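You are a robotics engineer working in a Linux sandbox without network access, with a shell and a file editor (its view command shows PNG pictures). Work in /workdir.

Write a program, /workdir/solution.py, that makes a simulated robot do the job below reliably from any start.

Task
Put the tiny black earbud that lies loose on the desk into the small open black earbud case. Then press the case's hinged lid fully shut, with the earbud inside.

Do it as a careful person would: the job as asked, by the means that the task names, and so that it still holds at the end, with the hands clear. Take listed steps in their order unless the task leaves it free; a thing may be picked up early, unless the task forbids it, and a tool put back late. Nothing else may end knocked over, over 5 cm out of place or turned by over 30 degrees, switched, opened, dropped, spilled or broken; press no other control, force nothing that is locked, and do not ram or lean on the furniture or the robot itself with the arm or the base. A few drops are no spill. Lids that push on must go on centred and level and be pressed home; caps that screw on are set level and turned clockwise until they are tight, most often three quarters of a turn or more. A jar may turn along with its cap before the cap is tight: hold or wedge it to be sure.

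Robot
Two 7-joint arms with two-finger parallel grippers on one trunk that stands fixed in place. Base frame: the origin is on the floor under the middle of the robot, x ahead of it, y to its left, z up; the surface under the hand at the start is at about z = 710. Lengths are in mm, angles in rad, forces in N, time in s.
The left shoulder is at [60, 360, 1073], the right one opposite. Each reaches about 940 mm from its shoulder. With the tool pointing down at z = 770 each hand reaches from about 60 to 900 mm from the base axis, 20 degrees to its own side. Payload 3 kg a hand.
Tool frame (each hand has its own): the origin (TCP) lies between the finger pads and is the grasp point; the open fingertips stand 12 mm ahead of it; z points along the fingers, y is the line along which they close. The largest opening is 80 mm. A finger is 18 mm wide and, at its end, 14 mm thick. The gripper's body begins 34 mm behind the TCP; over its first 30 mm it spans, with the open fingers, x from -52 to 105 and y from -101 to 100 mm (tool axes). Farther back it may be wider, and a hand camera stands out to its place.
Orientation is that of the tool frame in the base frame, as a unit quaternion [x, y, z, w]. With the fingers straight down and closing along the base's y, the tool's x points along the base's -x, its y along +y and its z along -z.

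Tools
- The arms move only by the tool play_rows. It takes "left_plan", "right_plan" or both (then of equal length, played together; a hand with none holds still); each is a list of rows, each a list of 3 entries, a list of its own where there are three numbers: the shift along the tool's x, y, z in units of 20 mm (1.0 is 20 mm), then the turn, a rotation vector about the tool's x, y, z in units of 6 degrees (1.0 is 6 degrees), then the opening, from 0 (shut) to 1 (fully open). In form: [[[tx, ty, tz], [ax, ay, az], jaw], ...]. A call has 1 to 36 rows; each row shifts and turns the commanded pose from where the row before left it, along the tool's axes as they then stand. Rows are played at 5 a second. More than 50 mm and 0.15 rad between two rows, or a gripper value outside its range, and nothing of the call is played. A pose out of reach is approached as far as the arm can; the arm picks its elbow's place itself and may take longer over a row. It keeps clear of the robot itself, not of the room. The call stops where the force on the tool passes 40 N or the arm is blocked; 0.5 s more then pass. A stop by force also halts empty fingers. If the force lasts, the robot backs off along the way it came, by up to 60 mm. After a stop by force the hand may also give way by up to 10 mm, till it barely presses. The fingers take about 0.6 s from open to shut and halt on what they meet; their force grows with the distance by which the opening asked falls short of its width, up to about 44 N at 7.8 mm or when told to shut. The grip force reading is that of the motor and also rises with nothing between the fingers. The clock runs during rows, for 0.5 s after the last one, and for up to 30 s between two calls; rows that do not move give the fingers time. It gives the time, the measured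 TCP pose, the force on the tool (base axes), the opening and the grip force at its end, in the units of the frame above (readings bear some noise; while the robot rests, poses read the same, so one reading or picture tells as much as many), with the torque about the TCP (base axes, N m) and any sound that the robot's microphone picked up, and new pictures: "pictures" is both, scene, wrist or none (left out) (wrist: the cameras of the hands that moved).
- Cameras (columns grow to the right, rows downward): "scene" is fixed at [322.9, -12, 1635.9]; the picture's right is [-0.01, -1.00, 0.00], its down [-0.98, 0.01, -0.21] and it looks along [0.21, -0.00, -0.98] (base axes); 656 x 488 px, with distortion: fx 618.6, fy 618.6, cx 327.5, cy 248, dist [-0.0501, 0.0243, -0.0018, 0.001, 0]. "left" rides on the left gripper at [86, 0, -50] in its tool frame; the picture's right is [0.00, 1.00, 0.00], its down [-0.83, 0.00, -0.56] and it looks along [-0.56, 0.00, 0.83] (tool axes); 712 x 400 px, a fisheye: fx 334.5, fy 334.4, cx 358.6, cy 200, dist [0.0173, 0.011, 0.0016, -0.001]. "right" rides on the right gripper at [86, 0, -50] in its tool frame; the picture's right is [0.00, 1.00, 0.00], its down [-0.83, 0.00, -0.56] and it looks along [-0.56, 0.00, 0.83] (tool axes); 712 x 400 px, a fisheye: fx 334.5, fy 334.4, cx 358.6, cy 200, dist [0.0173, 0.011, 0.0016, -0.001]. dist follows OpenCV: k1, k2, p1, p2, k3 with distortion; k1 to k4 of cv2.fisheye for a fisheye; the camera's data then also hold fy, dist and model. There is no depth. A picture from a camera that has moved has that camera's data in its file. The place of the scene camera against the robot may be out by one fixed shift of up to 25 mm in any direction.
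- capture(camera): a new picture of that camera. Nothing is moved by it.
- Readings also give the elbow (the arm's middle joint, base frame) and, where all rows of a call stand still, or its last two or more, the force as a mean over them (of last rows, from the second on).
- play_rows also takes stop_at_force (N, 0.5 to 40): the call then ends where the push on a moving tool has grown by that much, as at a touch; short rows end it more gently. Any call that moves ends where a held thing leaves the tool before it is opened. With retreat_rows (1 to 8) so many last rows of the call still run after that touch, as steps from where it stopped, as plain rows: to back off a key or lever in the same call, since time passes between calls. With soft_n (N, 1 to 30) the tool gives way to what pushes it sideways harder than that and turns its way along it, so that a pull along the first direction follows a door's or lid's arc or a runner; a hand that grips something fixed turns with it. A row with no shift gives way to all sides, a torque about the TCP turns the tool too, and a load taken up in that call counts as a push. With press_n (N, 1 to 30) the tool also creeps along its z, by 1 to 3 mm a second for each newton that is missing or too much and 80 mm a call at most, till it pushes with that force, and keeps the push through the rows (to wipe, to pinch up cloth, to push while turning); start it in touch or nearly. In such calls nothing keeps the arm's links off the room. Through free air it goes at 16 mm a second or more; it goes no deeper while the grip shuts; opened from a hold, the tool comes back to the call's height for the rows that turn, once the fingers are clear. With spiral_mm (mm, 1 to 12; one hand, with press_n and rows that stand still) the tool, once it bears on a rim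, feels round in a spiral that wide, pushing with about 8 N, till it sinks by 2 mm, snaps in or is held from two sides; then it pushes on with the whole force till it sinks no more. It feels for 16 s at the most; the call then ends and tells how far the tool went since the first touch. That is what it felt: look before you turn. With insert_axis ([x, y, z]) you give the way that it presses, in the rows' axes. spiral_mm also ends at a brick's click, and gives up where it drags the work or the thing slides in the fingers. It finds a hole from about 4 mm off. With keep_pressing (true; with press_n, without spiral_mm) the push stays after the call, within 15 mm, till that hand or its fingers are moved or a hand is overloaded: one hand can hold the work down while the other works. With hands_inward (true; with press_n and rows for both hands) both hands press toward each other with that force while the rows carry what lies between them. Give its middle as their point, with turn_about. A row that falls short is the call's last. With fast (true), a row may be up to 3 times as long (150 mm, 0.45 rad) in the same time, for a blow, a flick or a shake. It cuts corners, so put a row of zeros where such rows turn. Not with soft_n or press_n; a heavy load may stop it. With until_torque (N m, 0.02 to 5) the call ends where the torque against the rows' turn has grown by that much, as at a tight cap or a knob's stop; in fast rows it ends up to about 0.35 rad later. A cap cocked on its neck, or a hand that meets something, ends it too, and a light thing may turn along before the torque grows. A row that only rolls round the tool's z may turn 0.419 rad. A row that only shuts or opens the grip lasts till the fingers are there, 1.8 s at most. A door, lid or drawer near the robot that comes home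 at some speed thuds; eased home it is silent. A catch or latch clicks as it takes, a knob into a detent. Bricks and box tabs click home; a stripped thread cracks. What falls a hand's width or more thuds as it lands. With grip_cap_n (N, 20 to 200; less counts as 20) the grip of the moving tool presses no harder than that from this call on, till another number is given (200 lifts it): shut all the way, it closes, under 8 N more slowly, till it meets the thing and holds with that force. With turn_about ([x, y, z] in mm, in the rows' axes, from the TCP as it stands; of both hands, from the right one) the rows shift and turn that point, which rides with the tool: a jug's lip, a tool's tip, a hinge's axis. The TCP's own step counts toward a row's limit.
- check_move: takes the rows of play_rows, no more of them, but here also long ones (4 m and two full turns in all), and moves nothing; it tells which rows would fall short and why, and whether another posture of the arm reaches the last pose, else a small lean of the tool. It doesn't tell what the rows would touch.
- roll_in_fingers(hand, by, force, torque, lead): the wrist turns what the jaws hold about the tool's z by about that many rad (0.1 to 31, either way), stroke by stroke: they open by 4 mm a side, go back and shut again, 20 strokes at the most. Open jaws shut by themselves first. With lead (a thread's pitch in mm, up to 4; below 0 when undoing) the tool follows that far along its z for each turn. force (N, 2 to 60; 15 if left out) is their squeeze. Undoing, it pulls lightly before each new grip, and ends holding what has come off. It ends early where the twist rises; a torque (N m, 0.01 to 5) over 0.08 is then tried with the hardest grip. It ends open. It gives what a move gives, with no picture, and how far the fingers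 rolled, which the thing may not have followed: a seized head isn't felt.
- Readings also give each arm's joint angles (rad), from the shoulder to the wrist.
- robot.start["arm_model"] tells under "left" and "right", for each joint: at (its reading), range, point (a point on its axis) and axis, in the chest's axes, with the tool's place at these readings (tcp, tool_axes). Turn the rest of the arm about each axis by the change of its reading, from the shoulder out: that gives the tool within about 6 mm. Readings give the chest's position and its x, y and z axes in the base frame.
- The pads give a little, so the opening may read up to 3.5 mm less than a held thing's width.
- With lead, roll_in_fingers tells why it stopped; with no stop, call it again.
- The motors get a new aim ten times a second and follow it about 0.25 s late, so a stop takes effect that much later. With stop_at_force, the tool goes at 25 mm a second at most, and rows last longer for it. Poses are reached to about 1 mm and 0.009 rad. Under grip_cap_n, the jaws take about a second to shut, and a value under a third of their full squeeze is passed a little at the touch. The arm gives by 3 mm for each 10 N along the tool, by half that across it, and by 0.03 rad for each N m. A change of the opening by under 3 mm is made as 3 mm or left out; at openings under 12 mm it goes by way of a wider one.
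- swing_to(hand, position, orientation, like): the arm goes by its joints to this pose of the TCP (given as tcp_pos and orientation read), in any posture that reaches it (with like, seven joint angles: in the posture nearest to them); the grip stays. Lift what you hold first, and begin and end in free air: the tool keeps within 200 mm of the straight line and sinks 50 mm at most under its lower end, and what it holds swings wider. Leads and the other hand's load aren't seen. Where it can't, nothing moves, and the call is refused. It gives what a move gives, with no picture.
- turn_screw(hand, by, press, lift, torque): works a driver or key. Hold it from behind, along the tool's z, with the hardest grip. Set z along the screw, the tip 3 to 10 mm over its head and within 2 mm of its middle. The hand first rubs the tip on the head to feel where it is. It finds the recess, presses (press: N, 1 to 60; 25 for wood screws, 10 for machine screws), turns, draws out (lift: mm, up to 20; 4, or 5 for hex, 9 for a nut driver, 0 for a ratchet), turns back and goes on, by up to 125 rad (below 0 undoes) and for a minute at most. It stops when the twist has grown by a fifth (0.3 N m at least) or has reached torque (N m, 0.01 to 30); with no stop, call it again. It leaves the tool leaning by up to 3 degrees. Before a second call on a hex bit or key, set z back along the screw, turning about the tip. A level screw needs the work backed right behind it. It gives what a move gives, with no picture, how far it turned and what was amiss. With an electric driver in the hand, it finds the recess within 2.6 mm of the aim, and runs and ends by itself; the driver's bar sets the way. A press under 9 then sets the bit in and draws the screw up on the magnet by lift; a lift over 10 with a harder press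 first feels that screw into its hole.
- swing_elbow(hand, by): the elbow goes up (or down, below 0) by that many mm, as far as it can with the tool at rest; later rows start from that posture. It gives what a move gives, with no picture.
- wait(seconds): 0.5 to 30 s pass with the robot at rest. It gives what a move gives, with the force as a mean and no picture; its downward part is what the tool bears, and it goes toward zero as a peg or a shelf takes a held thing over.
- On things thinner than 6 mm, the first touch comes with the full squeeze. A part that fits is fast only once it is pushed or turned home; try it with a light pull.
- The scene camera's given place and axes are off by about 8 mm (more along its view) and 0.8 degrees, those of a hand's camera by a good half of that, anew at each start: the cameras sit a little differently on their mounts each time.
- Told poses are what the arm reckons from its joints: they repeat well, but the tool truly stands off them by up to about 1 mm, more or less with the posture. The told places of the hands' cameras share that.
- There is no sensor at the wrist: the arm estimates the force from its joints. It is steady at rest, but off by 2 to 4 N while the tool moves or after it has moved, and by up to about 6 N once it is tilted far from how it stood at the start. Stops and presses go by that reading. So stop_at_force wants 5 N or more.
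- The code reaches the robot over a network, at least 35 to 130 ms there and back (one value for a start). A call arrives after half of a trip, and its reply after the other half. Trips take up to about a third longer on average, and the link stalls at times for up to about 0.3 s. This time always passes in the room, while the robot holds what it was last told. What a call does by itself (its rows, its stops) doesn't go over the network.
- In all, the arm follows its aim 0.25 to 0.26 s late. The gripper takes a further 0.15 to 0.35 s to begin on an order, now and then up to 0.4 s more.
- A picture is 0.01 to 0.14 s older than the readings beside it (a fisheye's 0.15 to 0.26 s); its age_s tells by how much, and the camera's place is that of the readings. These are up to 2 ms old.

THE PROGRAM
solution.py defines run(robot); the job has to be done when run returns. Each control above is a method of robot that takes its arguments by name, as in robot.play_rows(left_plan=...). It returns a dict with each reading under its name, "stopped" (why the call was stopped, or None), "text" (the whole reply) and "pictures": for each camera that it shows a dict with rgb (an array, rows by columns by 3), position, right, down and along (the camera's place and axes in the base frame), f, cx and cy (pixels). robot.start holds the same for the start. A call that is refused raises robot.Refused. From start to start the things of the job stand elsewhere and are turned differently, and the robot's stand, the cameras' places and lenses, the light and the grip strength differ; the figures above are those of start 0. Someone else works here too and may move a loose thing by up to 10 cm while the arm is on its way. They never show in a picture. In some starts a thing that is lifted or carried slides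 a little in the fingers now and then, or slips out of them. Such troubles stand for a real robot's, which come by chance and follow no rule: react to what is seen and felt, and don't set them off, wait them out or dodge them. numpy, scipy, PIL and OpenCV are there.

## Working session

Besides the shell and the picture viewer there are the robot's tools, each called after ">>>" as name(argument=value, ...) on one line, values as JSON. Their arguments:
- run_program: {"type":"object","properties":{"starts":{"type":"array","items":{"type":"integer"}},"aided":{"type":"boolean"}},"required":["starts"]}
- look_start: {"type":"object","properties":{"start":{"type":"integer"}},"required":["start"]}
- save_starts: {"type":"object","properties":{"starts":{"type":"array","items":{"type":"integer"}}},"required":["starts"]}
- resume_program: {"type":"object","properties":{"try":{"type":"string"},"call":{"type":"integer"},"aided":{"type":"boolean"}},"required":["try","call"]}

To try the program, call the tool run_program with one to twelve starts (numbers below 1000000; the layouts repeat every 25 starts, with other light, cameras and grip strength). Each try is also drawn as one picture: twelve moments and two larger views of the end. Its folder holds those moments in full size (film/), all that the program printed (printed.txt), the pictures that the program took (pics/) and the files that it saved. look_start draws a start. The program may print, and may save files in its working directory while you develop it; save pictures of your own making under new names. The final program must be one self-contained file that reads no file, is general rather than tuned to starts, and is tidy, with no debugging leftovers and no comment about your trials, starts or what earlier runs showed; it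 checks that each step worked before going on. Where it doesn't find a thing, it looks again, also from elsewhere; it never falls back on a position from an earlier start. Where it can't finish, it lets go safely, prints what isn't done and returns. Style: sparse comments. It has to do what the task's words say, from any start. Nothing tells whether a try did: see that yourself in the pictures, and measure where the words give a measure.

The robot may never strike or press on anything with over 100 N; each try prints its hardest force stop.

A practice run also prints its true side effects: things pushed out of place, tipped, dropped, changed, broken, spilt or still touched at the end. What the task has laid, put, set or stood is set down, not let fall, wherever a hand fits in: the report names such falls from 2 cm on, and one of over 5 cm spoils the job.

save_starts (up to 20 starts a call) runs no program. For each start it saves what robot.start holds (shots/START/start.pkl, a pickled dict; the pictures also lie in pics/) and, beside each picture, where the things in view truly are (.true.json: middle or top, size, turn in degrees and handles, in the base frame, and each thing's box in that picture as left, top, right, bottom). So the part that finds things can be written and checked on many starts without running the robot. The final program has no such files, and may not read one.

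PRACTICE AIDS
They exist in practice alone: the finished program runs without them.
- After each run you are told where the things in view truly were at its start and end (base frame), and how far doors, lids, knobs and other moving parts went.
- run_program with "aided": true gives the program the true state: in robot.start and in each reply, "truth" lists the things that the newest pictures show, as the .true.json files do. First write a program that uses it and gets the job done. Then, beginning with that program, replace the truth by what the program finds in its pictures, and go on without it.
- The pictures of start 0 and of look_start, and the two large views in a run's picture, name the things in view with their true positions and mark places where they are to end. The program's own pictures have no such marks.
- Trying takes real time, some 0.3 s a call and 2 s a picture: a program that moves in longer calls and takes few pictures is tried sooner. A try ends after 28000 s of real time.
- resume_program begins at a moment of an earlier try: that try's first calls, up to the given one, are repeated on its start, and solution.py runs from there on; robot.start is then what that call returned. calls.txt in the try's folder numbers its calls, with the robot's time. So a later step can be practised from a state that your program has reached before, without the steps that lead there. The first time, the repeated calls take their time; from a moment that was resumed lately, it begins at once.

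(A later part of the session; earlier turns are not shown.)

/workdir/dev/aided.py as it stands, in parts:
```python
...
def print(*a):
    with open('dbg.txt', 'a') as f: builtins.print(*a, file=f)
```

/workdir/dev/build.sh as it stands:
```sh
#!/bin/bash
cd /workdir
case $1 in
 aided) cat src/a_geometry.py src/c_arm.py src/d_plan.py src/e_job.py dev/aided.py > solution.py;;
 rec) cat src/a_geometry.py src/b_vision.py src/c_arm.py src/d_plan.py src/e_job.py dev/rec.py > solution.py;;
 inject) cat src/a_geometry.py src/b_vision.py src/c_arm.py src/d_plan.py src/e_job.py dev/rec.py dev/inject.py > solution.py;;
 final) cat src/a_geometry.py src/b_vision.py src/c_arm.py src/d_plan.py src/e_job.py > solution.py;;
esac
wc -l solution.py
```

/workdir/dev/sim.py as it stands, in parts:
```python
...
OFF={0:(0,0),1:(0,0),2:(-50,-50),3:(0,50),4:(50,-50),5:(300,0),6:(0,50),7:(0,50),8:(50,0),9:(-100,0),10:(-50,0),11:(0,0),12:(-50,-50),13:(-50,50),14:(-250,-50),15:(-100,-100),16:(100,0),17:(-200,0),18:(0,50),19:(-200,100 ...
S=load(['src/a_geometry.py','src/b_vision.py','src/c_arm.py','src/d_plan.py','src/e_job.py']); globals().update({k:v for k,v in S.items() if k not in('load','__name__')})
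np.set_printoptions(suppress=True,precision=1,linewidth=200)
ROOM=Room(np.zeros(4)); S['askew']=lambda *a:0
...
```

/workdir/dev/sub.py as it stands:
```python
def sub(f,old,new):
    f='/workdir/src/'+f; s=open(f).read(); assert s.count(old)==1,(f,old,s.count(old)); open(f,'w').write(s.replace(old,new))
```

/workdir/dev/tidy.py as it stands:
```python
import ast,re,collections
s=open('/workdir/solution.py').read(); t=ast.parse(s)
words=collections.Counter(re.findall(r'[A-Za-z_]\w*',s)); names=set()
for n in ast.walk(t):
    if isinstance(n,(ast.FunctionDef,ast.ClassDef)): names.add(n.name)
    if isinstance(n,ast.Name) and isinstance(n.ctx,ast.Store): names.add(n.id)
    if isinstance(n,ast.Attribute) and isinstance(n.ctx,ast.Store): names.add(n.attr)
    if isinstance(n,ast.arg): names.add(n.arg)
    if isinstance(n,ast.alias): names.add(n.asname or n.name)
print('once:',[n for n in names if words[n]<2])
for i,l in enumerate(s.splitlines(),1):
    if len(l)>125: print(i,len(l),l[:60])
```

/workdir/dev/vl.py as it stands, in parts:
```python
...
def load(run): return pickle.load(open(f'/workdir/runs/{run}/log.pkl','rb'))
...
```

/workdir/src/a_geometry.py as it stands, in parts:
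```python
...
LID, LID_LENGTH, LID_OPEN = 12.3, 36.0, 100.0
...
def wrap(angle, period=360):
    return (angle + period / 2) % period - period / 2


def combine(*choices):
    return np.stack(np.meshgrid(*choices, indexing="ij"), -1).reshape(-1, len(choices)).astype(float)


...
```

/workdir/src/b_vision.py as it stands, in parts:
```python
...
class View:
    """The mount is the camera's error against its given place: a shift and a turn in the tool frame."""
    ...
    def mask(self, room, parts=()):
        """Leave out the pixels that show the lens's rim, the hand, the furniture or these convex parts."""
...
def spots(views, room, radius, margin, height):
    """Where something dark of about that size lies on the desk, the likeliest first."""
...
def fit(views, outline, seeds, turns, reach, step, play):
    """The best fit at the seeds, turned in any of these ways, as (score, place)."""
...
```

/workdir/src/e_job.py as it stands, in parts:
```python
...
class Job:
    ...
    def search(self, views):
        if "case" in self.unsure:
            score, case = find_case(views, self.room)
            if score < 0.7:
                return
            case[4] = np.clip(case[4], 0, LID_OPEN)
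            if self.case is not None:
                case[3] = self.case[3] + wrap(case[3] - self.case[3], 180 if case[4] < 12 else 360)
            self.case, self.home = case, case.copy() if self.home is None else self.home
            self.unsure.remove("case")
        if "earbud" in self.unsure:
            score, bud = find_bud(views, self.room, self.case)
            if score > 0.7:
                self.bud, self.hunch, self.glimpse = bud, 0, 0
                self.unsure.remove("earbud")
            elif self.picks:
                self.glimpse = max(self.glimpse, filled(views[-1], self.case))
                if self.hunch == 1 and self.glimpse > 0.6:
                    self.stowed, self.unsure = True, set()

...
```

View /workdir/dev_a.png

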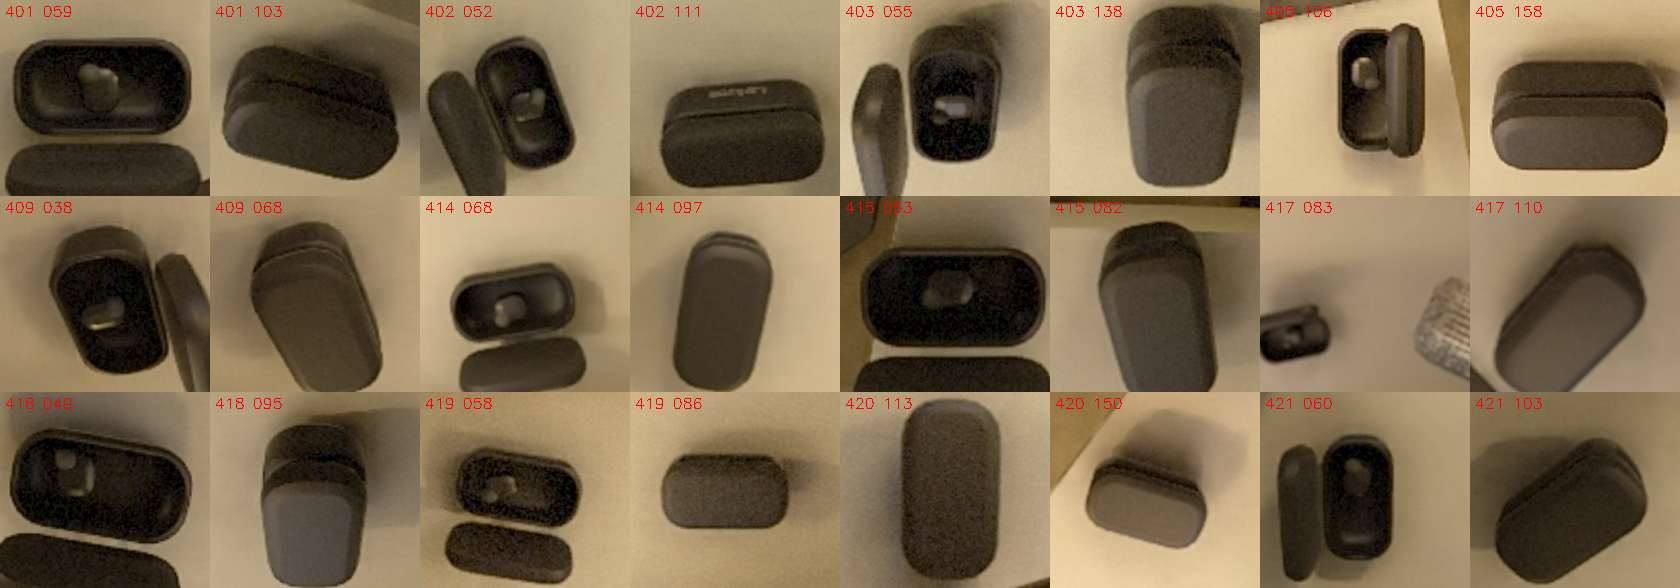

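View /workdir/runs/044_start420/film.png

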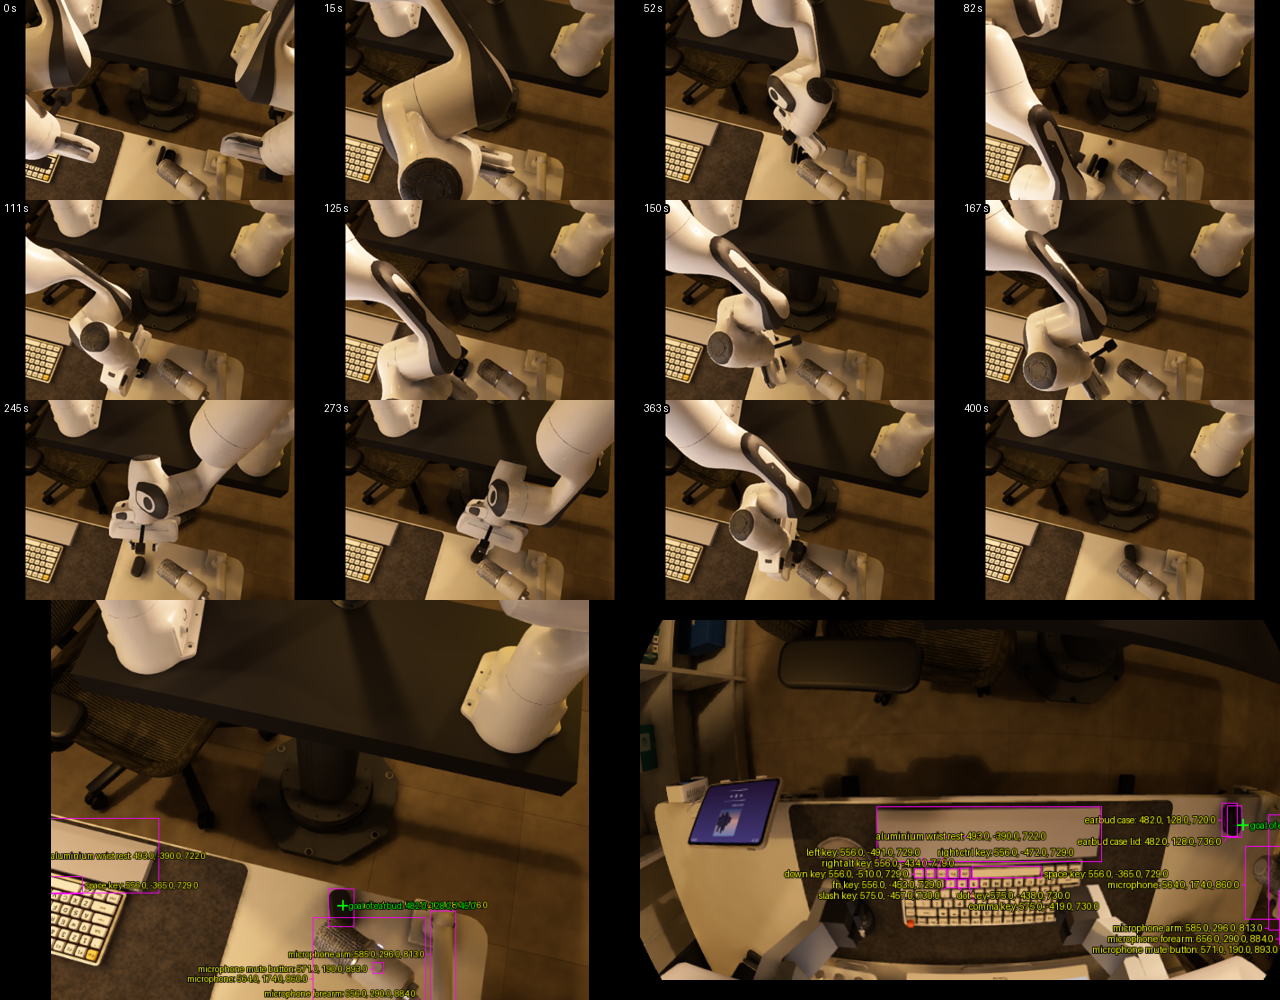

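```bash
cd /workdir; cat dev/mont.py; python - <<'E'
import glob,cv2,numpy as np,os
fs=[f for f in sorted(glob.glob('runs/044_start420/pics/*.png')) if int(os.path.basename(f)[:3])>=47]
ims=[]
for f in fs:
    im=cv2.imread(f)[60:360,200:520].copy(); im=(255*(im/255)**.6).astype(np.uint8); cv2.putText(im,os.path.basename(f)[:-4],(4,16),0,.5,(0,0,255),1); ims.append(im)
c=5; ims+=[0*ims[0]]*(-len(ims)%c)
cv2.imwrite('dev_a.png',np.vstack([np.hstack(ims[i:i+c]) for i in range(0,len(ims),c)]))
E
sed -n '62,125p' runs/044_start420/calls.txt | awk '{printf "%s %s %s | ", $1,$2,$4}'
```

```text
"""Montage of a run's wrist pictures: python dev/mont.py RUN first last cols"""
import sys,glob,cv2,numpy as np,os
d=f'/workdir/runs/{sys.argv[1]}'; a,b,c=map(int,sys.argv[2:5])
fs=[f for f in sorted(glob.glob(d+'/pics/*.png')) if a<=int(os.path.basename(f)[:3])<=b and 'scene' not in f]
ims=[]
for f in fs:
    im=cv2.imread(f)[40:360,170:550].copy(); im=(255*(im/255)**.7).astype(np.uint8); cv2.putText(im,os.path.basename(f)[:5],(4,18),0,.6,(0,0,255),2); ims.append(im)
ims+=[0*ims[0]]*(-len(ims)%c)
cv2.imwrite('/workdir/dev_a.png',np.vstack([np.hstack(ims[i:i+c]) for i in range(0,len(ims),c)]))
62 153.9 capture | 63 158.2 play_rows | 64 159.3 wait | 65 159.3 capture | 66 160.4 play_rows | 67 164.8 play_rows | 68 166.0 play_rows | 69 167.5 play_rows | 70 168.6 wait | 71 168.6 capture | 72 204.6 play_rows | 73 209.9 play_rows | 74 211.0 wait | 75 211.1 capture | 76 214.4 play_rows | 77 215.5 wait | 78 215.6 capture | 79 245.0 play_rows | 80 246.6 play_rows | 81 247.7 wait | 82 247.7 capture | 83 248.8 play_rows | 84 251.5 play_rows | 85 254.9 play_rows | 86 258.5 play_rows | 87 259.6 play_rows | 88 261.6 play_rows | 89 263.8 play_rows | 90 265.7 play_rows | 91 266.8 wait | 92 266.9 capture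 | 93 270.5 play_rows | 94 271.6 wait | 95 271.7 capture | 96 272.8 play_rows | 97 274.8 play_rows | 98 276.6 play_rows | 99 277.9 play_rows | 100 279.3 play_rows | 101 280.7 play_rows | 102 282.1 play_rows | 103 283.5 play_rows | 104 284.8 play_rows | 105 285.9 wait | 106 287.3 play_rows | 107 288.7 play_rows | 108 289.8 wait | 109 289.9 capture | 110 326.0 play_rows | 111 362.7 play_rows | 112 363.7 wait | 113 363.8 capture | 114 364.9 play_rows | 115 367.2 play_rows | 116 370.2 play_rows | 117 378.0 play_rows | 118 382.4 play_rows | 119 383.5 play_rows | 120 385.1 play_rows | 121 386.8 play_rows | 122 391.3 play_rows | 123 392.4 wait | 124 392.4 capture | 125 400.4 play_rows | 
```

View /workdir/dev_a.png

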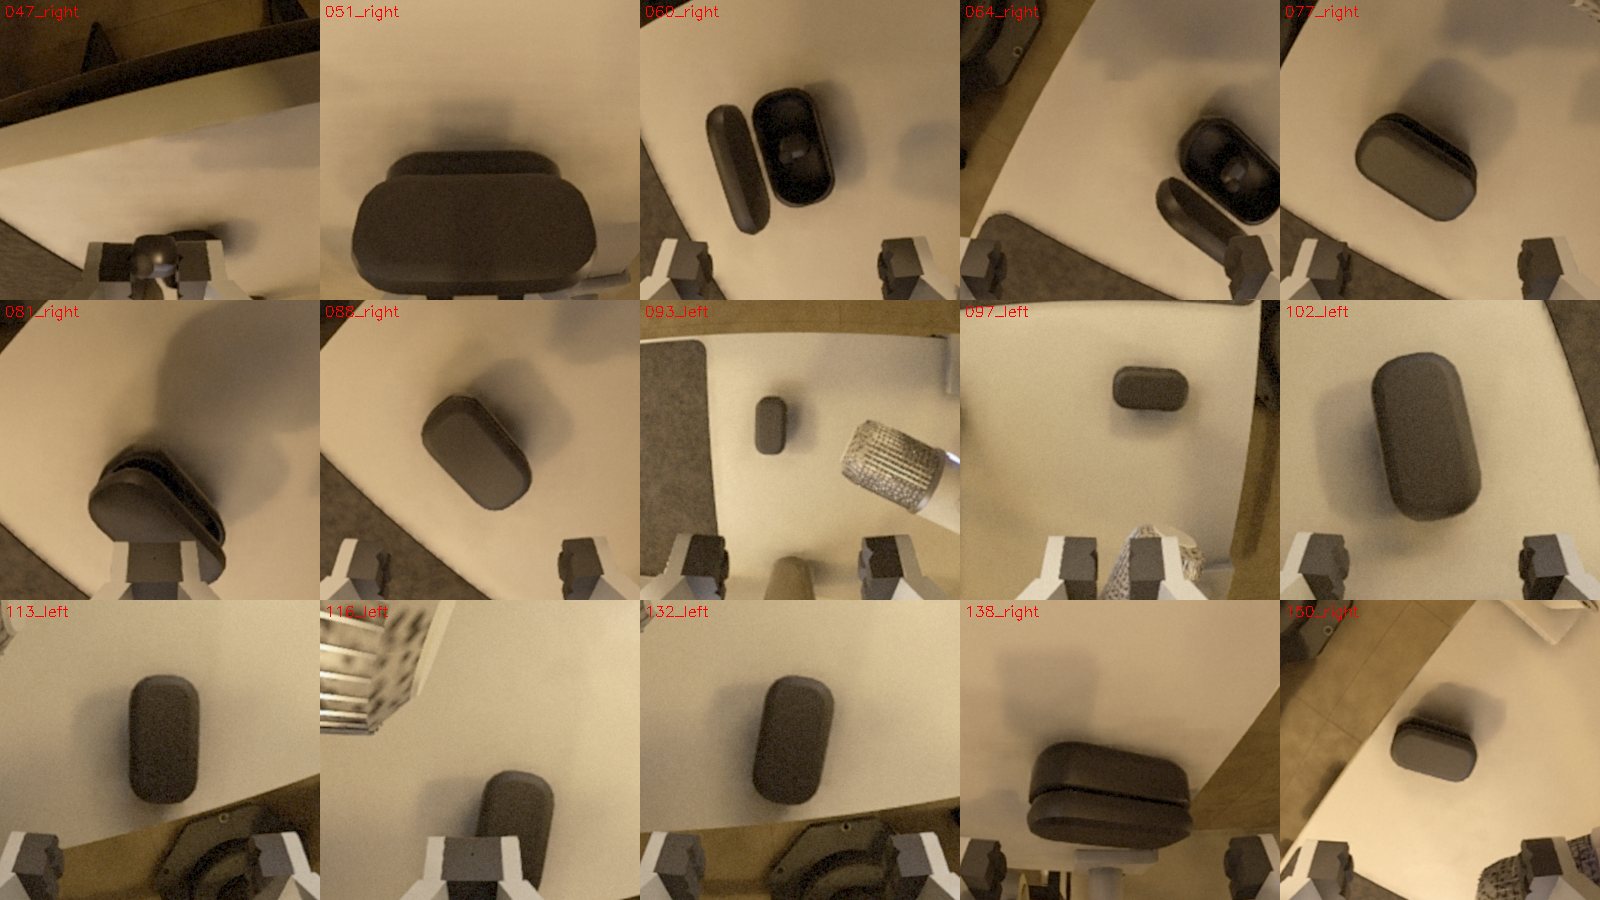

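```bash
cd /workdir; cat src/b_vision.py; cat dev/rec.py dev/rep.py; cat runs/044_start420/pics/113_left.json | head -c 900
```

```text
# ---------------------------------------------------------------- what things look like

def slab(half, corner, levels):
    """The corners of a rounded box, from pairs of height and inset."""
    angle = (np.arange(4)[:, None] * 90 + np.linspace(0, 90, 7)).ravel()
    middle = np.repeat([[1, 1], [-1, 1], [-1, -1], [1, -1]], 7, 0) * (np.array(half) - corner)
    return np.vstack([np.c_[middle + (corner - inset) * heading(angle), np.full(28, z)] for z, inset in levels])


CASE_BODY = slab(CASE_HALF, CASE_CORNER, [(0, 3), (4.3, 0), (18.4, 0), (CASE_RIM, 0.5)])
CASE_LID = slab(CASE_HALF, CASE_CORNER, [(22.7, 1.5), (23.7, 0), (30.2, 0), (32.65, 3.1)])
BUD_BODY = slab([8.55, 7.05], 5.7, [(0, 1.5), (2, 0), (8, 0), (10, 1.5)])
BUD_TIP = slab([3.8, 3.8], 3.8, [(6.5, 3), (7.5, 1.1), (10.2, 0), (12.9, 1.1), (13.9, 3)]) + [6, 4.1, 0]


def case_parts(case):
    lid = (CASE_LID - HINGE) @ turn("x", max(case[4], -8)) + HINGE
    return [to_world(part, case) for part in (CASE_BODY, lid)]


def bud_parts(bud):
    return [to_world(part, bud) for part in (BUD_BODY, BUD_TIP)]


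def silhouette(parts, step, view, place):
    """The outline of a thing made of convex parts: its points, as a function of the place, and their normals."""
    offsets = [part - view.eye() for part in parts(place)]
    sight = np.vstack(offsets).mean(0)
    right = unit(np.cross(sight, view.axes[1]))
    frame = np.array([right, np.cross(unit(sight), right)])
    flats = [(part @ frame.T * (sight @ sight / np.maximum(part @ sight, 1))[:, None]) for part in offsets]
    hulls = [spatial.ConvexHull(flat) for flat in flats]
    picks, first, weights, normals = np.eye(sum(map(len, flats))), 0, [], []
    for flat, hull in zip(flats, hulls):
        a, b = hull.vertices, np.roll(hull.vertices, -1)
        sides = flat[b] - flat[a]
        marks = np.r_[0, np.cumsum(np.linalg.norm(sides, axis=1))]
        side, share = np.divmod(np.interp(np.linspace(0, marks[-1], int(min(marks[-1] / step, 200)), endpoint=False),
                                          marks, range(len(marks))), 1)
        side, share = side.astype(int), share[:, None]
        points, outward = flat[a[side]] + share * sides[side], unit(sides[side, ::-1] * [1, -1])
        bare = np.all([((points + way * outward) @ other.equations[:, :2].T + other.equations[:, 2]).max(1) > 0
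                       for other in hulls if other is not hull for way in (0.3, step, 2 * step)], 0)
        weights.append((picks[first + a[side]] * (1 - share) + picks[first + b[side]] * share)[bare])
        normals.append(outward[bare] @ frame)
        first += len(flat)
    weights = np.vstack(weights)
    return lambda moved: weights @ np.vstack(parts(moved)), np.vstack(normals)


case_outline = functools.partial(silhouette, case_parts, 2.5)
bud_outline = functools.partial(silhouette, bud_parts, 1.2)


def straight(edges):
    """Points and normals along edges given as (start, end, normal, number of points)."""
    return (np.vstack([np.linspace(a, b, count) for a, b, _, count in edges]),
            np.vstack([np.tile(normal, (count, 1)) for *_, normal, count in edges]))


MAT_EDGES = [((14, 0, MAT), (Room.MAT_DEPTH - 14, 0, MAT), (0, 1, 0), 50),
             ((0, -14, MAT), (0, -130, MAT), (-1, 0, 0), 20),
             ((Room.MAT_DEPTH, -14, MAT), (Room.MAT_DEPTH, -100, MAT), (1, 0, 0), 20)]
DESK_EDGES = [((Room.FRONT, 10, 0), (Room.FRONT, 270, 0), (1, 0, 0), 50),
              ((80, Room.LEFT, 0), (330, Room.LEFT, 0), (0, -1, 0), 15)]
PAD_EDGES = [((8.75, 9.5, -3), (8.75, 9.5, 9), (0, 1, 0), 10),
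             ((8.75, 3.5, 10.2), (8.75, 8, 10.2), (0, 0, 1), 6),
             ((-8.75, 3.5, -5.3), (-8.75, 7, -5.3), (-1, 0, 0), 4)]


def flat_outline(edges, view, corner):
    points, normals = straight(edges)
    points[:, 2] *= ((to_local(view.eye(), corner) - points) * normals).sum(1) < 0
    return functools.partial(to_world, points), normals @ turn("z", corner[3]).T


mat_outline = functools.partial(flat_outline, MAT_EDGES)
desk_outline = functools.partial(flat_outline, MAT_EDGES + DESK_EDGES)


def pad_outline(view, _=None):
    """The edges of the dark finger pads."""
    points, normals = straight(PAD_EDGES)
    points[:, 1] += view.opening / 2
    points, normals = (np.vstack([part, part * [1, -1, 1]]) @ view.tool.T for part in (points, normals))
    return lambda _=None: points + view.tcp, normals


# ---------------------------------------------------------------- a hand camera's picture

class View:
    """The mount is the camera's error against its given place: a shift and a turn in the tool frame."""

    MOUNT_PLAY = np.array([5, 5, 5, 0.4, 0.4, 0.4])

    def __init__(self, picture, tcp, tool, opening, mount, laden=False):
        self.tcp, self.tool, self.opening, self.mount, self.laden = tcp, tool, opening, mount, laden
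        self.axes = np.array([picture[name] for name in ("right", "down", "along")], float)
        self.focus, self.centre = np.array([picture["f"], picture["fy"]]), np.array([picture["cx"], picture["cy"]])
        self.lens = np.r_[np.array(picture["dist"])[::-1], 1]
        self.grey = cv2.GaussianBlur(np.asarray(picture["rgb"], np.float32)[..., :2].mean(2), (0, 0), 0.7)
        self.shades = np.log(self.grey + 6)
        self.clear = None

    def eye(self, mount=None):
        return self.tcp + self.tool @ (CAMERA + (self.mount if mount is None else mount)[:3])

    def project(self, points, mount=None):
        mount = self.mount if mount is None else mount
        axes = self.axes @ Rotation.from_rotvec(self.tool @ mount[3:], degrees=True).as_matrix().T
        rays = (points - self.eye(mount)) @ axes.T
        radius = np.hypot(rays[..., :1], rays[..., 1:2]) + 1e-9
        angle = np.minimum(np.arctan2(radius, rays[..., 2:]), 1.5)
        return self.centre + self.focus * rays[..., :2] * (angle * np.polyval(self.lens, angle ** 2) / radius)

    def mask(self, room, parts=()):
        """Leave out the pixels that show the lens's rim, the hand, the furniture or these convex parts."""
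        size = self.grey.shape[::-1]
        spread = (np.dstack(np.meshgrid(*(np.arange(2, side, 5) for side in size))) - self.centre) / self.focus
        radius, angles = np.linalg.norm(spread, axis=-1, keepdims=True) + 1e-9, np.linspace(0, 1.5, 50)
        angle = np.interp(radius, angles * np.polyval(self.lens, angles ** 2), angles)
        clear = angle[..., 0] < 1.04
        if room is not None:
            rays = np.dstack([spread / radius * np.sin(angle), np.cos(angle)]) @ self.axes
            far = (self.eye()[2] - DESK) / np.maximum(-rays[..., 2:], 0.2)
            clear &= np.all([room.gap(self.eye() + rays * far * share) > 3 for share in np.linspace(0.05, 1, 36)], 0)
        clear = cv2.resize(clear.astype(np.uint8), size, interpolation=cv2.INTER_NEAREST)
        tip = box_points([-8.75, -1.5, -4.6], [8.75, 14.3, 11], 20)
        link = np.array([(x, y + out, z) for x in (-9, 9) for y in (7, 15) for z, out in ((-4.6, 0), (-24, 16), (-40, 16))])
        hand = [(part + [0, self.opening / 2, 0]) * [1, side, 1] for part in (tip, link) for side in (1, -1)]
        hand += [box_points([-12, -9, -6], [12, 9, 15], 30)] * self.laden
        for part in [*parts, *(part @ self.tool.T + self.tcp for part in hand)]:
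            cv2.fillConvexPoly(clear, cv2.convexHull(self.project(part).astype(np.int32)), 0)
        self.clear = cv2.erode(clear, np.ones((5, 5), np.uint8), borderValue=0) > 0
        return self

    def shows(self, pixels):
        columns, rows = np.moveaxis(np.clip(pixels.round(), 0, np.array(self.grey.shape[::-1]) - 1).astype(int), -1, 0)
        return self.clear[rows, columns]

    def shade(self, points, masked=True):
        """The logarithm of the brightness at the points, NaN where the picture doesn't show them."""
        pixels = self.project(points)
        shades = ndimage.map_coordinates(self.shades, np.moveaxis(pixels, -1, 0)[::-1], order=1, cval=np.nan)
        return np.where(self.shows(pixels), shades, np.nan) if masked else shades

    def scale(self, points):
        """Pixels per mm."""
        return self.focus[0] / np.linalg.norm(points - self.eye(), axis=-1).mean()

    def edges(self, points, normals, reach):
        """The steepest rise in brightness along each normal: its pixel, its direction and whether it is distinct."""
        pixels = self.project(points)
        across = unit(self.project(points + 0.1 * normals) - pixels + 1e-9)
        ways = np.arange(-reach - 1, reach + 1.1, 0.25)
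        lines = pixels[:, None] + ways[:, None] * across[:, None]
        grey = ndimage.map_coordinates(self.grey, np.moveaxis(lines, -1, 0)[::-1], order=1) + 6
        rise = (grey[:, 8:] - grey[:, :-8]) / np.sqrt(grey[:, 8:] + grey[:, :-8])
        best, rows = rise.argmax(1), np.arange(len(points))
        distinct = (best > 0) & (best < rise.shape[1] - 1) & (grey[rows, best + 8] > 1.15 * grey[rows, best])
        return lines[rows, best + 4], across, distinct


# ---------------------------------------------------------------- fitting shapes to pictures

NO_SHIFT = np.zeros((1, 3))


def contrast(view, points, normals, margin, masked=True):
    """For each outline point, from -1 to 1: whether it is dark on its inner side; NaN where it isn't seen."""
    outer, inner = (view.shade(points + side * margin * normals, masked) for side in (1, -1))
    return np.tanh((outer - inner) / 0.4)


def polls(views, outline, place, shifts, margin):
    """For each view: the contrast along an outline at each shift from the place, and each point's share in its area."""
    for view in views:
        points, normals = outline(view, place)
        points = points(place)
        yield (contrast(view, points + shifts[:, None], normals, max(margin, 1.5 / view.scale(points))),
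               ((points - points.mean(0)) * normals).sum(1))


def match(*trial, needed=0.5):
    """How well an outline fits the pictures: 1 at best, less where not the needed part of it is seen."""
    total, seen = np.sum([np.mean([np.nan_to_num(votes), np.isfinite(votes)], -1) for votes, _ in polls(*trial)], 0)
    return total / np.maximum(seen + 0.05, needed)


def evidence(*trial):
    """How much dark an outline explains, so that a whole thing wins over a part of it."""
    return sum(np.nansum((votes - 0.35) * shares, 1) for votes, shares in polls(*trial))


def sweep(views, outline, places, reach, step, measure=match):
    """The best fit on a grid round each of the places, the best first."""
    ways = np.arange(-reach, reach + 0.1, step)
    shifts = combine(ways, ways, [0])
    scores = np.array([measure(views, outline, place, shifts, step) for place in places])
    fits = np.array(places)
    fits[:, :3] += shifts[scores.argmax(1)]
    return fits[np.argsort(-scores.max(1))]


def refine(views, things, reaches, free_mount=False):
    """Draw outlines onto the edges near them. Each thing is (outline, place, play); returns the places.

    The views share one mount, which may be fitted along with them, whole or in part.
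    """
    mount = views[0].mount
    values = np.concatenate([mount, *(place for _, place, _ in things)])
    play = np.concatenate([View.MOUNT_PLAY * free_mount, *(play for *_, play in things)])
    free, prior = play > 0, np.r_[np.zeros(6), values[6:]]
    cuts = np.cumsum([6, *(len(place) for _, place, _ in things)])[:-1]

    def residuals(guess, targets):
        values[free] = guess
        error, *places = np.split(values, cuts)
        return np.concatenate([(guess - prior[free]) / play[free] / 2, *(
            ((view.project(points(places[number])[used], error) - pixels) * across).sum(1)
            for view, number, points, used, pixels, across in targets)])

    for reach in reaches:
        targets = []
        for view in views:
            for number, ((outline, _, _), place) in enumerate(zip(things, np.split(values, cuts)[1:])):
                points, normals = outline(view, place)
                pixels, across, used = view.edges(points(place), normals, max(reach * view.scale(points(place)), 2))
                used &= view.shows(pixels) | (outline is pad_outline)
                targets.append((view, number, points, used, pixels[used], across[used]))
        values[free] = optimize.least_squares(residuals, values[free], args=(targets,), x_scale=play[free],
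                                              loss="cauchy", f_scale=max(reach / 2, 0.5), max_nfev=8).x
        mount[:] = values[:6]
    return np.split(values, cuts)[1:]


def calibrate(views, room):
    """Fit the camera's mount to the finger pads and the mat; returns the score and the mat's corner."""
    shifts = combine(*[np.arange(-13.2, 13.3, 1.2)] * 3)
    score = -((shifts / View.MOUNT_PLAY[:3]) ** 2).sum(1) / 2
    views[0].mount[:] = 0
    for view in views:
        points, normals = pad_outline(view)
        score += np.nansum(contrast(view, points() - (shifts @ view.tool.T)[:, None], normals, 0.8, masked=False), 1)
    views[0].mount[:3] = shifts[score.argmax()]
    corner = sweep([view.mask(room) for view in views], desk_outline, [room.corner], 30, 2)[0]
    play = [5, 5, 0, 0.02]
    corner, = refine(views, [(desk_outline, corner, play)], (14, 8, 4), free_mount=np.arange(6) > 2)
    corner = refine(views, [(pad_outline, [], []), (mat_outline, corner, play)], (4, 2.5, 1.5, 1), free_mount=True)[1]
    return match(views, desk_outline, corner, NO_SHIFT, 2)[0], corner


def spots(views, room, radius, margin, height):
    """Where something dark of about that size lies on the desk, the likeliest first."""
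    ring = circle(1, 0, 16)
    grid = to_world(combine(range(0, 345, 3), range(-150, 390, 3), [height]), room.corner).reshape(115, -1, 3)
    votes = np.concatenate([np.fmin(*np.split(contrast(view, grid[:, :, None] + radius * ring, ring, margin), 2, -1))
                            for view in views], -1)
    score = np.nansum(votes, -1) / np.maximum(np.isfinite(votes).sum(-1), 8) * (room.gap(grid) > radius / 2)
    score = ndimage.gaussian_filter(score, radius / 9)
    peaks = (score == ndimage.maximum_filter(score, radius // 2 + 3)) & (score > 0.1)
    return [np.r_[spot[:2], room.level(spot)] for spot in grid[peaks][np.argsort(-score[peaks])[:6]]]


def fit(views, outline, seeds, turns, reach, step, play):
    """The best fit at the seeds, turned in any of these ways, as (score, place)."""
    best = 0, None
    for seed in seeds:
        places = [refine(views, [(outline, place, play)], (2 * step, step, 1, 0.7))[0]
                  for place in sweep(views, outline, [np.r_[seed, way] for way in turns], reach, step, evidence)[:10]]
        place = max(places, key=lambda place: evidence(views, outline, place, NO_SHIFT, 1)[0])
        score = match(views, outline, place, NO_SHIFT, 1, needed=0.75)[0]
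        best = (score, place) if score > best[0] else best
        if score > 0.8:
            break
    return best


def find_case(views, room):
    seeds = spots([view.mask(room) for view in views], room, 32, 22, 14)[:3]
    return fit(views, case_outline, seeds, combine(range(0, 360, 15), range(0, 101, 20)), 28, 4, [5, 5, 0, 8, 10])


def find_bud(views, room, case):
    seeds = spots([view.mask(room, case_parts(case)) for view in views], room, 9, 6, 6)
    return fit(views, bud_outline, seeds, range(0, 360, 30), 4, 1, [3, 3, 0, 20])


def slip(view, outline, place):
    """How well a thing fits at about its place, how much better farther off, and the slight shift that suits it."""
    shifts = combine(*[np.arange(-18, 18.1, 0.75)] * 2, [0])
    scores = match([view], outline, place, shifts, 1)
    best = np.argmax(scores - 0.015 * (shifts ** 2).sum(1))
    return scores[best], scores.max() - scores[best], shifts[best]


def askew(view, pitch):
    """Signs that the held earbud is off its seat: it is light there, and dark a little way to the other side."""
    middle, line = view.tcp + view.tool @ held_bud(pitch)[:, :3].mean(0), view.tool[:, 1]
    probes = middle + np.outer([-3, 3, 10, -10], unit(np.cross(middle - view.eye(), line)))
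    seat, beside = np.split(np.median(view.shade(probes[:, None] + np.outer(range(-4, 5), line), masked=False), 1), 2)
    pads = view.tcp + combine([8.75], np.array([-1, 1]) * (view.opening / 2 + 5), range(0, 9, 2)) @ view.tool.T
    return np.max(seat - np.maximum(beside, np.median(view.shade(pads, masked=False))))


def filled(view, case):
    """How well the earbud's outline fits something lighter in the dark of the open case."""
    shifts = to_world(combine(np.arange(-22, 22.1, 1.2), np.arange(-8.4, 8.5, 1.2), [CASE_FLOOR]), case) - case[:3]
    sight = case[:3] + [0, 0, 8] + np.outer(range(0, 70, 2), unit(view.eye() - case[:3]))
    shifts, view = shifts[(case_gap(sight[:, None] + shifts, case) > 2).all(0)], view.mask(None)
    return max(-match([view], bud_outline, np.r_[case[:3], yaw], shifts, 1.5, needed=1).min(initial=0)
               for yaw in range(0, 360, 20))


# ---- dev: recording
import pickle, time
LOG = []
def dbg(*a):
    with open('dbg.txt', 'a') as f: print(*a, file=f)
np.set_printoptions(suppress=True, precision=2, linewidth=200)
def spy(name):
    f = globals()[name]
    def g(*a, **k):
        r = f(*a, **k); dbg('    ', name, len(LOG) - 1, r); return r
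    globals()[name] = g
for n in ('find_case', 'find_bud', 'slip', 'filled', 'askew', 'calibrate'): spy(n)
class Tap:
    def __init__(s, robot): s.r, s.start, s.Refused, s.n, s.last = robot, robot.start, robot.Refused, 0, None
    def __getattr__(s, name):
        def call(**k):
            s.n += 1; r = s.last = getattr(s.r, name)(**k)
            if r.get('stopped'): dbg('    STOP', s.n, r['stopped'], '|', r['text'][:400].replace('\n', ' / '))
            for l in r['text'].splitlines():
                if l.startswith('heard'): dbg('    ', l)
            return r
        return call
_look, _next, _go, _feel = Job.look, Job.next_step, Job.go, Job.feel
def look(self):
    v = _look(self); r = self.robot.last; T = {t['name']: t for t in r.get('truth') or []}
    LOG.append(dict(tag=self.step, cam=self.arm.side, pic=r['pictures'][self.arm.side], read={k: v for k, v in self.arm.reply.items() if k not in ('pictures', 'arm_model', 'truth')},
                    known={k: T.get(k) for k in ('earbud', 'earbud case', 'earbud case lid')}, corner=self.room and self.room.corner, laden=self.grip is not None, mount=self.arm.mount.copy(),
                    case=None if self.case is None else self.case.copy(), bud=None if self.bud is None else self.bud.copy()))
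    if 'earbud case' in T and 'earbud case lid' in T: dbg('     truth', T['earbud case']['centre'], T['earbud case']['yaw'], T['earbud case lid']['now'], T.get('earbud', {}).get('centre'), T.get('earbud', {}).get('yaw'))
    return v
def next_step(self):
    s = _next(self); self.step = s and s.__name__; dbg(self.step, 'call', self.robot.n, 'cpu %.0f' % time.process_time(), self.room and self.room.corner if self.step == 'calibrate' else ''); return s
def go(self, ranked):
    e = _go(self, ranked); dbg('   go', self.arm.side, e and ('%.0f' % e[0], e[1][-1].round(0))); return e
def feel(self, pose):
    r = _feel(self, pose); dbg('     feel %.1f' % r); return r
Job.look, Job.next_step, Job.go, Job.feel = look, next_step, go, feel
_play = Arm.play; MIC = {}; MOVES = []
def play(self, poses, hold=0, **o):
    p0 = self.pose.copy(); j0 = self.read('joint angles')
    try: return _play(self, poses, hold, **o)
    finally:
        MOVES.append(dict(n=self.robot.n, side=self.side, poses=np.array([p0, *poses]), j0=j0, j1=self.read('joint angles'), f=self.read('ft_force'), step=JOB[0].step, corner=JOB[0].room and JOB[0].room.corner))
        if WATCH and self.robot.start.get('truth') and JOB[0].room and least(JOB[0].room.gap, HAND, between(MOVES[-1]['poses'], 10)).min(initial=99) < 30:
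            T = self.robot.r.capture(camera='scene').get('truth') or []
            now = {t['name']: t['now'] for t in T if t['name'].startswith('microphone') and 'now' in t}
            if any(abs(v - MIC.get(k, 0)) > 0.05 for k, v in now.items()): dbg('    MIC move', len(MOVES) - 1, now, MOVES[-1]['f'])
            MIC.update(now)
Arm.play = play; JOB = []; WATCH = True
_init = Job.__init__
def init(self, robot): JOB.append(self); self.step = None; _init(self, robot)
Job.__init__ = init
_run = run
def run(robot):
    try: _run(Tap(robot))
    finally: pickle.dump(LOG, open('log.pkl', 'wb')); pickle.dump(MOVES, open('moves.pkl', 'wb'))
"""Short report on recorded runs: python dev/rep.py 018"""
import sys,glob,re
for d in sorted(glob.glob(f'/workdir/runs/{sys.argv[1]}_*'),key=lambda d:int(d.split('start')[-1])):
    T=open(d+'/dbg.txt').read().replace('np.float64','').replace('array','').replace('np.float32','').replace('np.int64','')
    steps=[l.split()[0] for l in T.splitlines() if not l.startswith(' ')]
    ab=dict(find_desk='D',calibrate='C',fetch='f',deliver='d',survey='.',close='c',put_back='B',recover='R'); 
    num=lambda n,k=0: [float(x) for x in re.findall(n+r' \d+ \(*([-\d.e]+)',T)]
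    f=lambda v:' '.join('%.2f'%x for x in v)
    print(d.split('/')[-1],''.join(ab.get(s,'') for s in steps),'cpu',re.findall(r'cpu (\d+)',T)[-1],'left' if 'go left' in T else '','| cal',f(num('calibrate')),'| case',f(num('find_case')),'| bud',f(num('find_bud')),'| slip',f(num('slip')),'| askew',f(num('askew')),'| filled',f(num('filled')),'| feel',*re.findall(r'feel (\S+)',T))
    for l in open(d+'/printed.txt').read().splitlines():
        if not l.startswith('Done'): print('      ',l[:200])
    for l in T.splitlines():
        if 'MIC' in l: print('      ',l)
{"position": [495.4, 93.1, 900.6], "right": [-0.2849, -0.9585, -0.0005], "down": [-0.9579, 0.2846, 0.0365], "along": [-0.0348, 0.0108, -0.9993], "f": 334.5, "cx": 358.6, "cy": 200.0, "fy": 334.4, "dist": [0.0173, 0.011, 0.0016, -0.001], "model": "fisheye", "age_s": 0.189}
```

```bash
cd /workdir; python - <<'E'
import glob,cv2,numpy as np,os
fs=[f for f in sorted(glob.glob('runs/044_start405/pics/*.png')) if int(os.path.basename(f)[:3])>=97]+[f for f in sorted(glob.glob('runs/044_start403/pics/*.png')) if int(os.path.basename(f)[:3])>=52]
ims=[]
for f in fs:
    im=cv2.imread(f)[60:360,200:520].copy(); im=cv2.resize((255*(im/255)**.6).astype(np.uint8),None,fx=.75,fy=.75,interpolation=cv2.INTER_AREA); cv2.putText(im,f[14:17]+' '+os.path.basename(f)[:-4],(4,16),0,.5,(0,0,255),1); ims.append(im)
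c=7; ims+=[0*ims[0]]*(-len(ims)%c)
cv2.imwrite('dev_a.png',np.vstack([np.hstack(ims[i:i+c]) for i in range(0,len(ims),c)]))
E
```

```text
(no output)
```

View /workdir/dev_a.png

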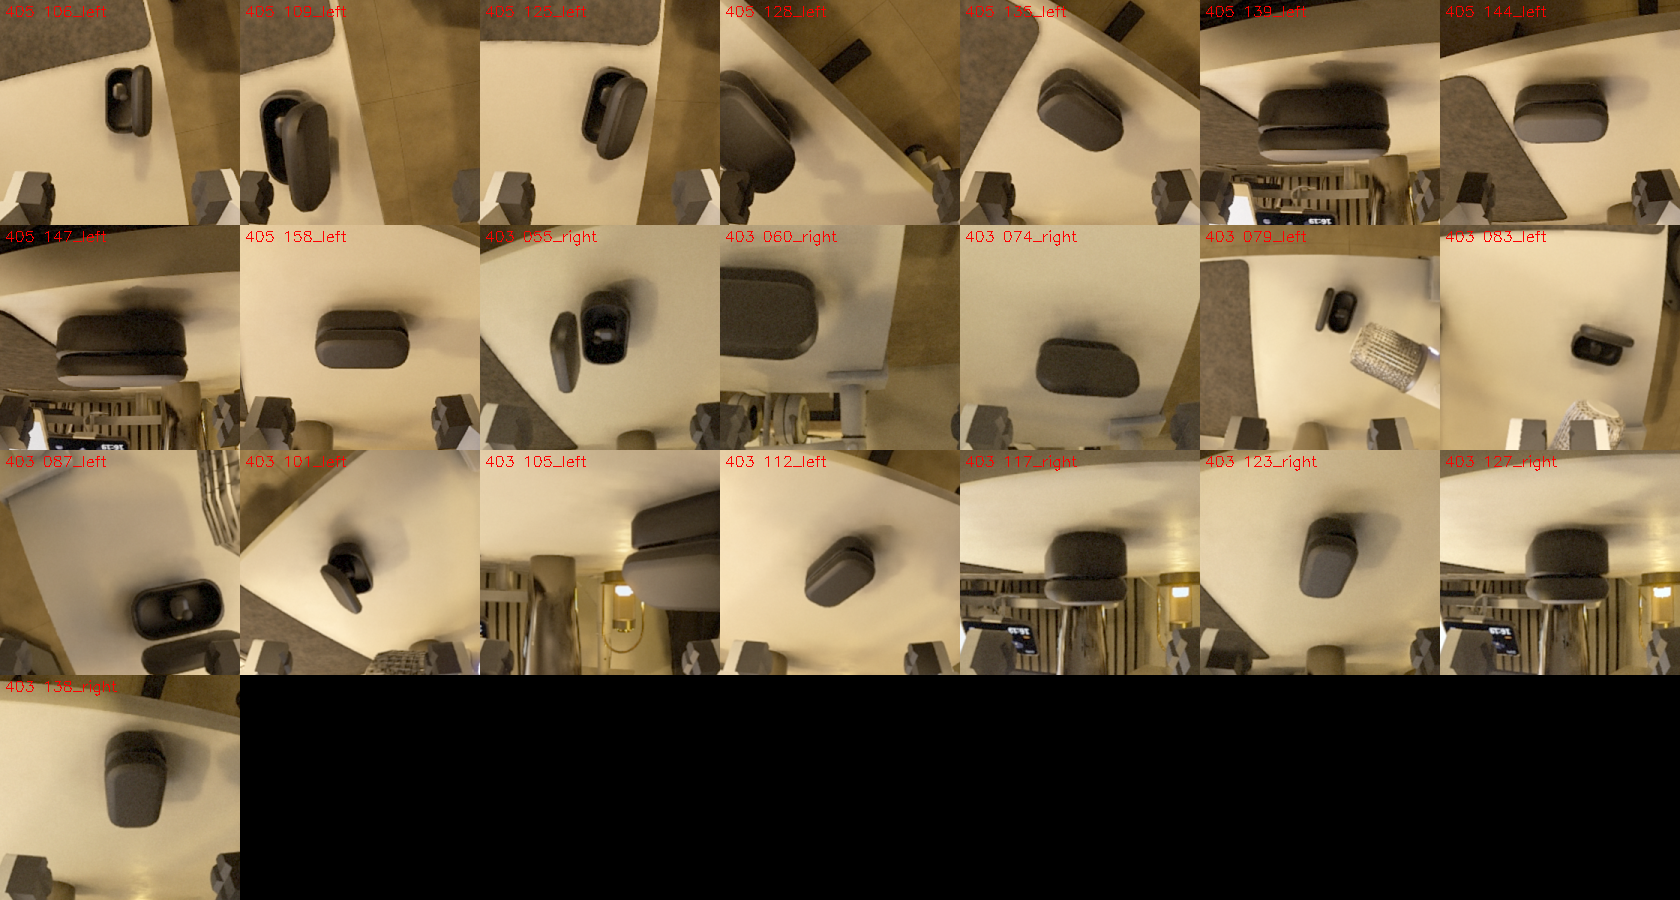

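```bash
cd /workdir/dev; export OMP_NUM_THREADS=1; python - <<'E'
from sub import sub
sub('b_vision.py', '''def find_case(views, room):
    seeds = spots([view.mask(room) for view in views], room, 32, 22, 14)[:3]
    return fit(views, case_outline, seeds, combine(range(0, 360, 15), range(0, 101, 20)), 28, 4, [5, 5, 0, 8, 10])''',
'''def find_case(views, room, yaws, lids):
    seeds = spots([view.mask(room) for view in views], room, 32, 22, 14)[:3]
    return fit(views, case_outline, seeds, combine(yaws, lids), 28, 4, [5, 5, 0, 8, 10])''')
sub('e_job.py', '''            score, case = find_case(views, self.room)
            if score < 0.7:
                return
            case[4] = np.clip(case[4], 0, LID_OPEN)
            if self.case is not None:
                case[3] = self.case[3] + wrap(case[3] - self.case[3], 180 if case[4] < 12 else 360)
''', '''            # The lower the lid, the more the case looks like itself turned round.
            yaws = self.case[3] + np.arange(-75, 76, 15) if self.stowed else range(0, 360, 15)
            score, case = find_case(views, self.room, yaws, [0] if self.latched else range(0, 101, 20))
            if score < 0.7:
                return
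            case[4] = np.clip(case[4], 0, LID_OPEN)
''')
E
ls ../runs/*/log.pkl | wc -l; ls -d ../runs/*/log.pkl | cut -d/ -f3 | cut -d_ -f1 | uniq -c; cat v10.py | head -40
```

```text
77
      1 004
      1 005
      1 006
      2 007
      6 013
      1 014
      2 015
      4 016
      1 017
      8 018
      6 020
      6 023
      4 024
      8 025
      8 026
      8 027
      6 028
      2 032
      2 042
from fit0 import *
L=pickle.load(open('log1.pkl','rb')); E=[e for e in L if e['tag']=='env']
d=pickle.load(open('d1.pkl','rb')); cc=np.array([d[k] for k in('cx','cy','cz','rx','ry','rz')])
def line(a,b,N,views,z):
    X=np.linspace([*a,z],[*b,z],30)
    for i in views:
        p=corrected(E[i],cc); t,n,ok=edges(p,X,np.tile(N,(30,1)),7); w=rays(p,t[ok]); P=p['position']+w*((z-p['position'][2])/w[:,2])[:,None]
        k=0 if N[0] else 1
        f=np.polyfit(P[:,1-k],P[:,k],1) if len(P)>5 else [0,0]; print('  ',i,len(P),np.polyval(f,[a[1-k],b[1-k]]).round(1),np.median(P[:,k]).round(1))
print('left');line((470,-91),(750,-89),[0,1,0],[0,1,2,7,9],713)
print('back');line((778,-110),(778,-200),[1,0,0],[0,1,3,7],713)
print('front');line((446,-110),(446,-240),[-1,0,0],[0,1,2,6],713)
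print('desk');line((438,-80),(438,180),[1,0,0],[0,1],710)
y,x=np.meshgrid(np.arange(330,-330,-1.),np.arange(850,400,-1.))
save('/tmp/a.png',np.hstack([gam(sample(corrected(E[i],cc),np.dstack([x,y,x*0+712]))) for i in(0,1)]))
```

```bash
cd /workdir/dev; export OMP_NUM_THREADS=1; cat > w1.py <<'E'
from sim import *
import glob,pickle
n=0
for f in sorted(glob.glob('../runs/%s*/log.pkl'%sys.argv[1])+glob.glob('../runs/%s*/log.pkl'%sys.argv[2])):
    for i,e in enumerate(pickle.load(open(f,'rb'))):
        if e.get('tag')!='survey' or e['case'] is None or e['case'][4]>50: continue
        r=e['read']; h=e['cam']; ROOM.corner=e['corner']
        v=View(e['pic'],np.array(r[h+'_tcp_pos']),Rot.from_quat(r[h+'_orientation']).as_matrix(),r[h+'_width'],e['mount'].copy(),e['laden'])
        c=e['case']; a=find_case([v],ROOM,range(0,360,15),range(0,101,20)); b=find_case([v],ROOM,c[3]+np.arange(-75,76,15),[0] if c[4]==0 else range(0,101,20)); n+=1
        if a[1] is None or b[1] is None: print(f[8:20],i,a,b); continue
        d=b[1]-a[1]; d[3]=wrap(d[3],180 if b[1][4]<12 else 360)
        if np.abs(d[:2]).max()>1.5 or abs(d[3])>4 or abs(d[4])>6 or b[0]<.75 or c[4]==0 and b[1][4]>9: print(f[8:20],i,'prior',c,'old %.2f'%a[0],a[1],'new %.2f'%b[0],b[1],flush=True)
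print(n,'views')
E
python w1.py 025 026 > /tmp/a.txt & python w1.py 027 028 > /tmp/b.txt; wait; cat /tmp/a.txt /tmp/b.txt
```

```text
026_start120 13 prior [515.8  68.5 710.  172.1   0. ] old 0.84 [516.1  69.2 710.  352.   -8. ] new 0.88 [515.6  67.2 710.  173.9  -8.1]
41 views
027_start106 13 prior [476.1  72.  710.   15.4  48. ] old 0.68 [470.4  89.9 710.  186.2  49.7] new 0.65 [472.3  84.2 710.   -1.1   8. ]
027_start106 14 prior [476.1  72.  710.   15.4  48. ] old 0.86 [471.7  83.7 710.    6.5  25.1] new 0.89 [472.   82.3 710.    6.6  36.5]
027_start106 16 prior [471.7  82.2 710.    6.5   0. ] old 0.71 [472.7  82.6 710.  186.3  -7.9] new 0.63 [472.4  83.5 710.    6.5  -8.1]
027_start126 11 prior [479.6  37.2 710.   75.3  48. ] old 0.20 [ 702.9 -109.   714.   180.5  100. ] new 0.37 [ 485.2 -118.9  714.    -0.1   99.1]
027_start126 15 prior [482.6 112.6 710.   68.9   0. ] old 0.93 [483.8 112.3 710.  248.7  -8.1] new 0.93 [482.2 112.9 710.   68.3  -8. ]
028_start129 22 prior [553.  -87.1 710.  181.    0. ] old 0.91 [553.1 -86.4 710.  181.6  10.6] new 0.93 [552.7 -86.5 710.  181.    3.8]
37 views
```

```bash
cd /workdir; export OMP_NUM_THREADS=1; dev/build.sh final; python dev/tidy.py; cp solution.py solution_final_v5.py; (cd dev; python sim.py 6 3)
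```

```text
1501 solution.py
once: ['data', 'run']
6 ok room 22 j 0.29 rows 260 laden 22 z47 stray 0.00 t14 grip[p-12 r52 o46 d0] put[p-30 r31 fall1 tilt-18 ac0 y90] shut[p-30 r23] shut[p0 r22]
3 ok room 19 j 0.27 rows 386 laden 30 z80 stray 0.00 t32 draw[p18 r23 60mm] grip[p-24 r62 o46 d0] put[p-24 r22 fall18 tilt0 ac-2 y-100] shut[p-30 r23] shut[p-24 r23] put[p-24 r21]
```

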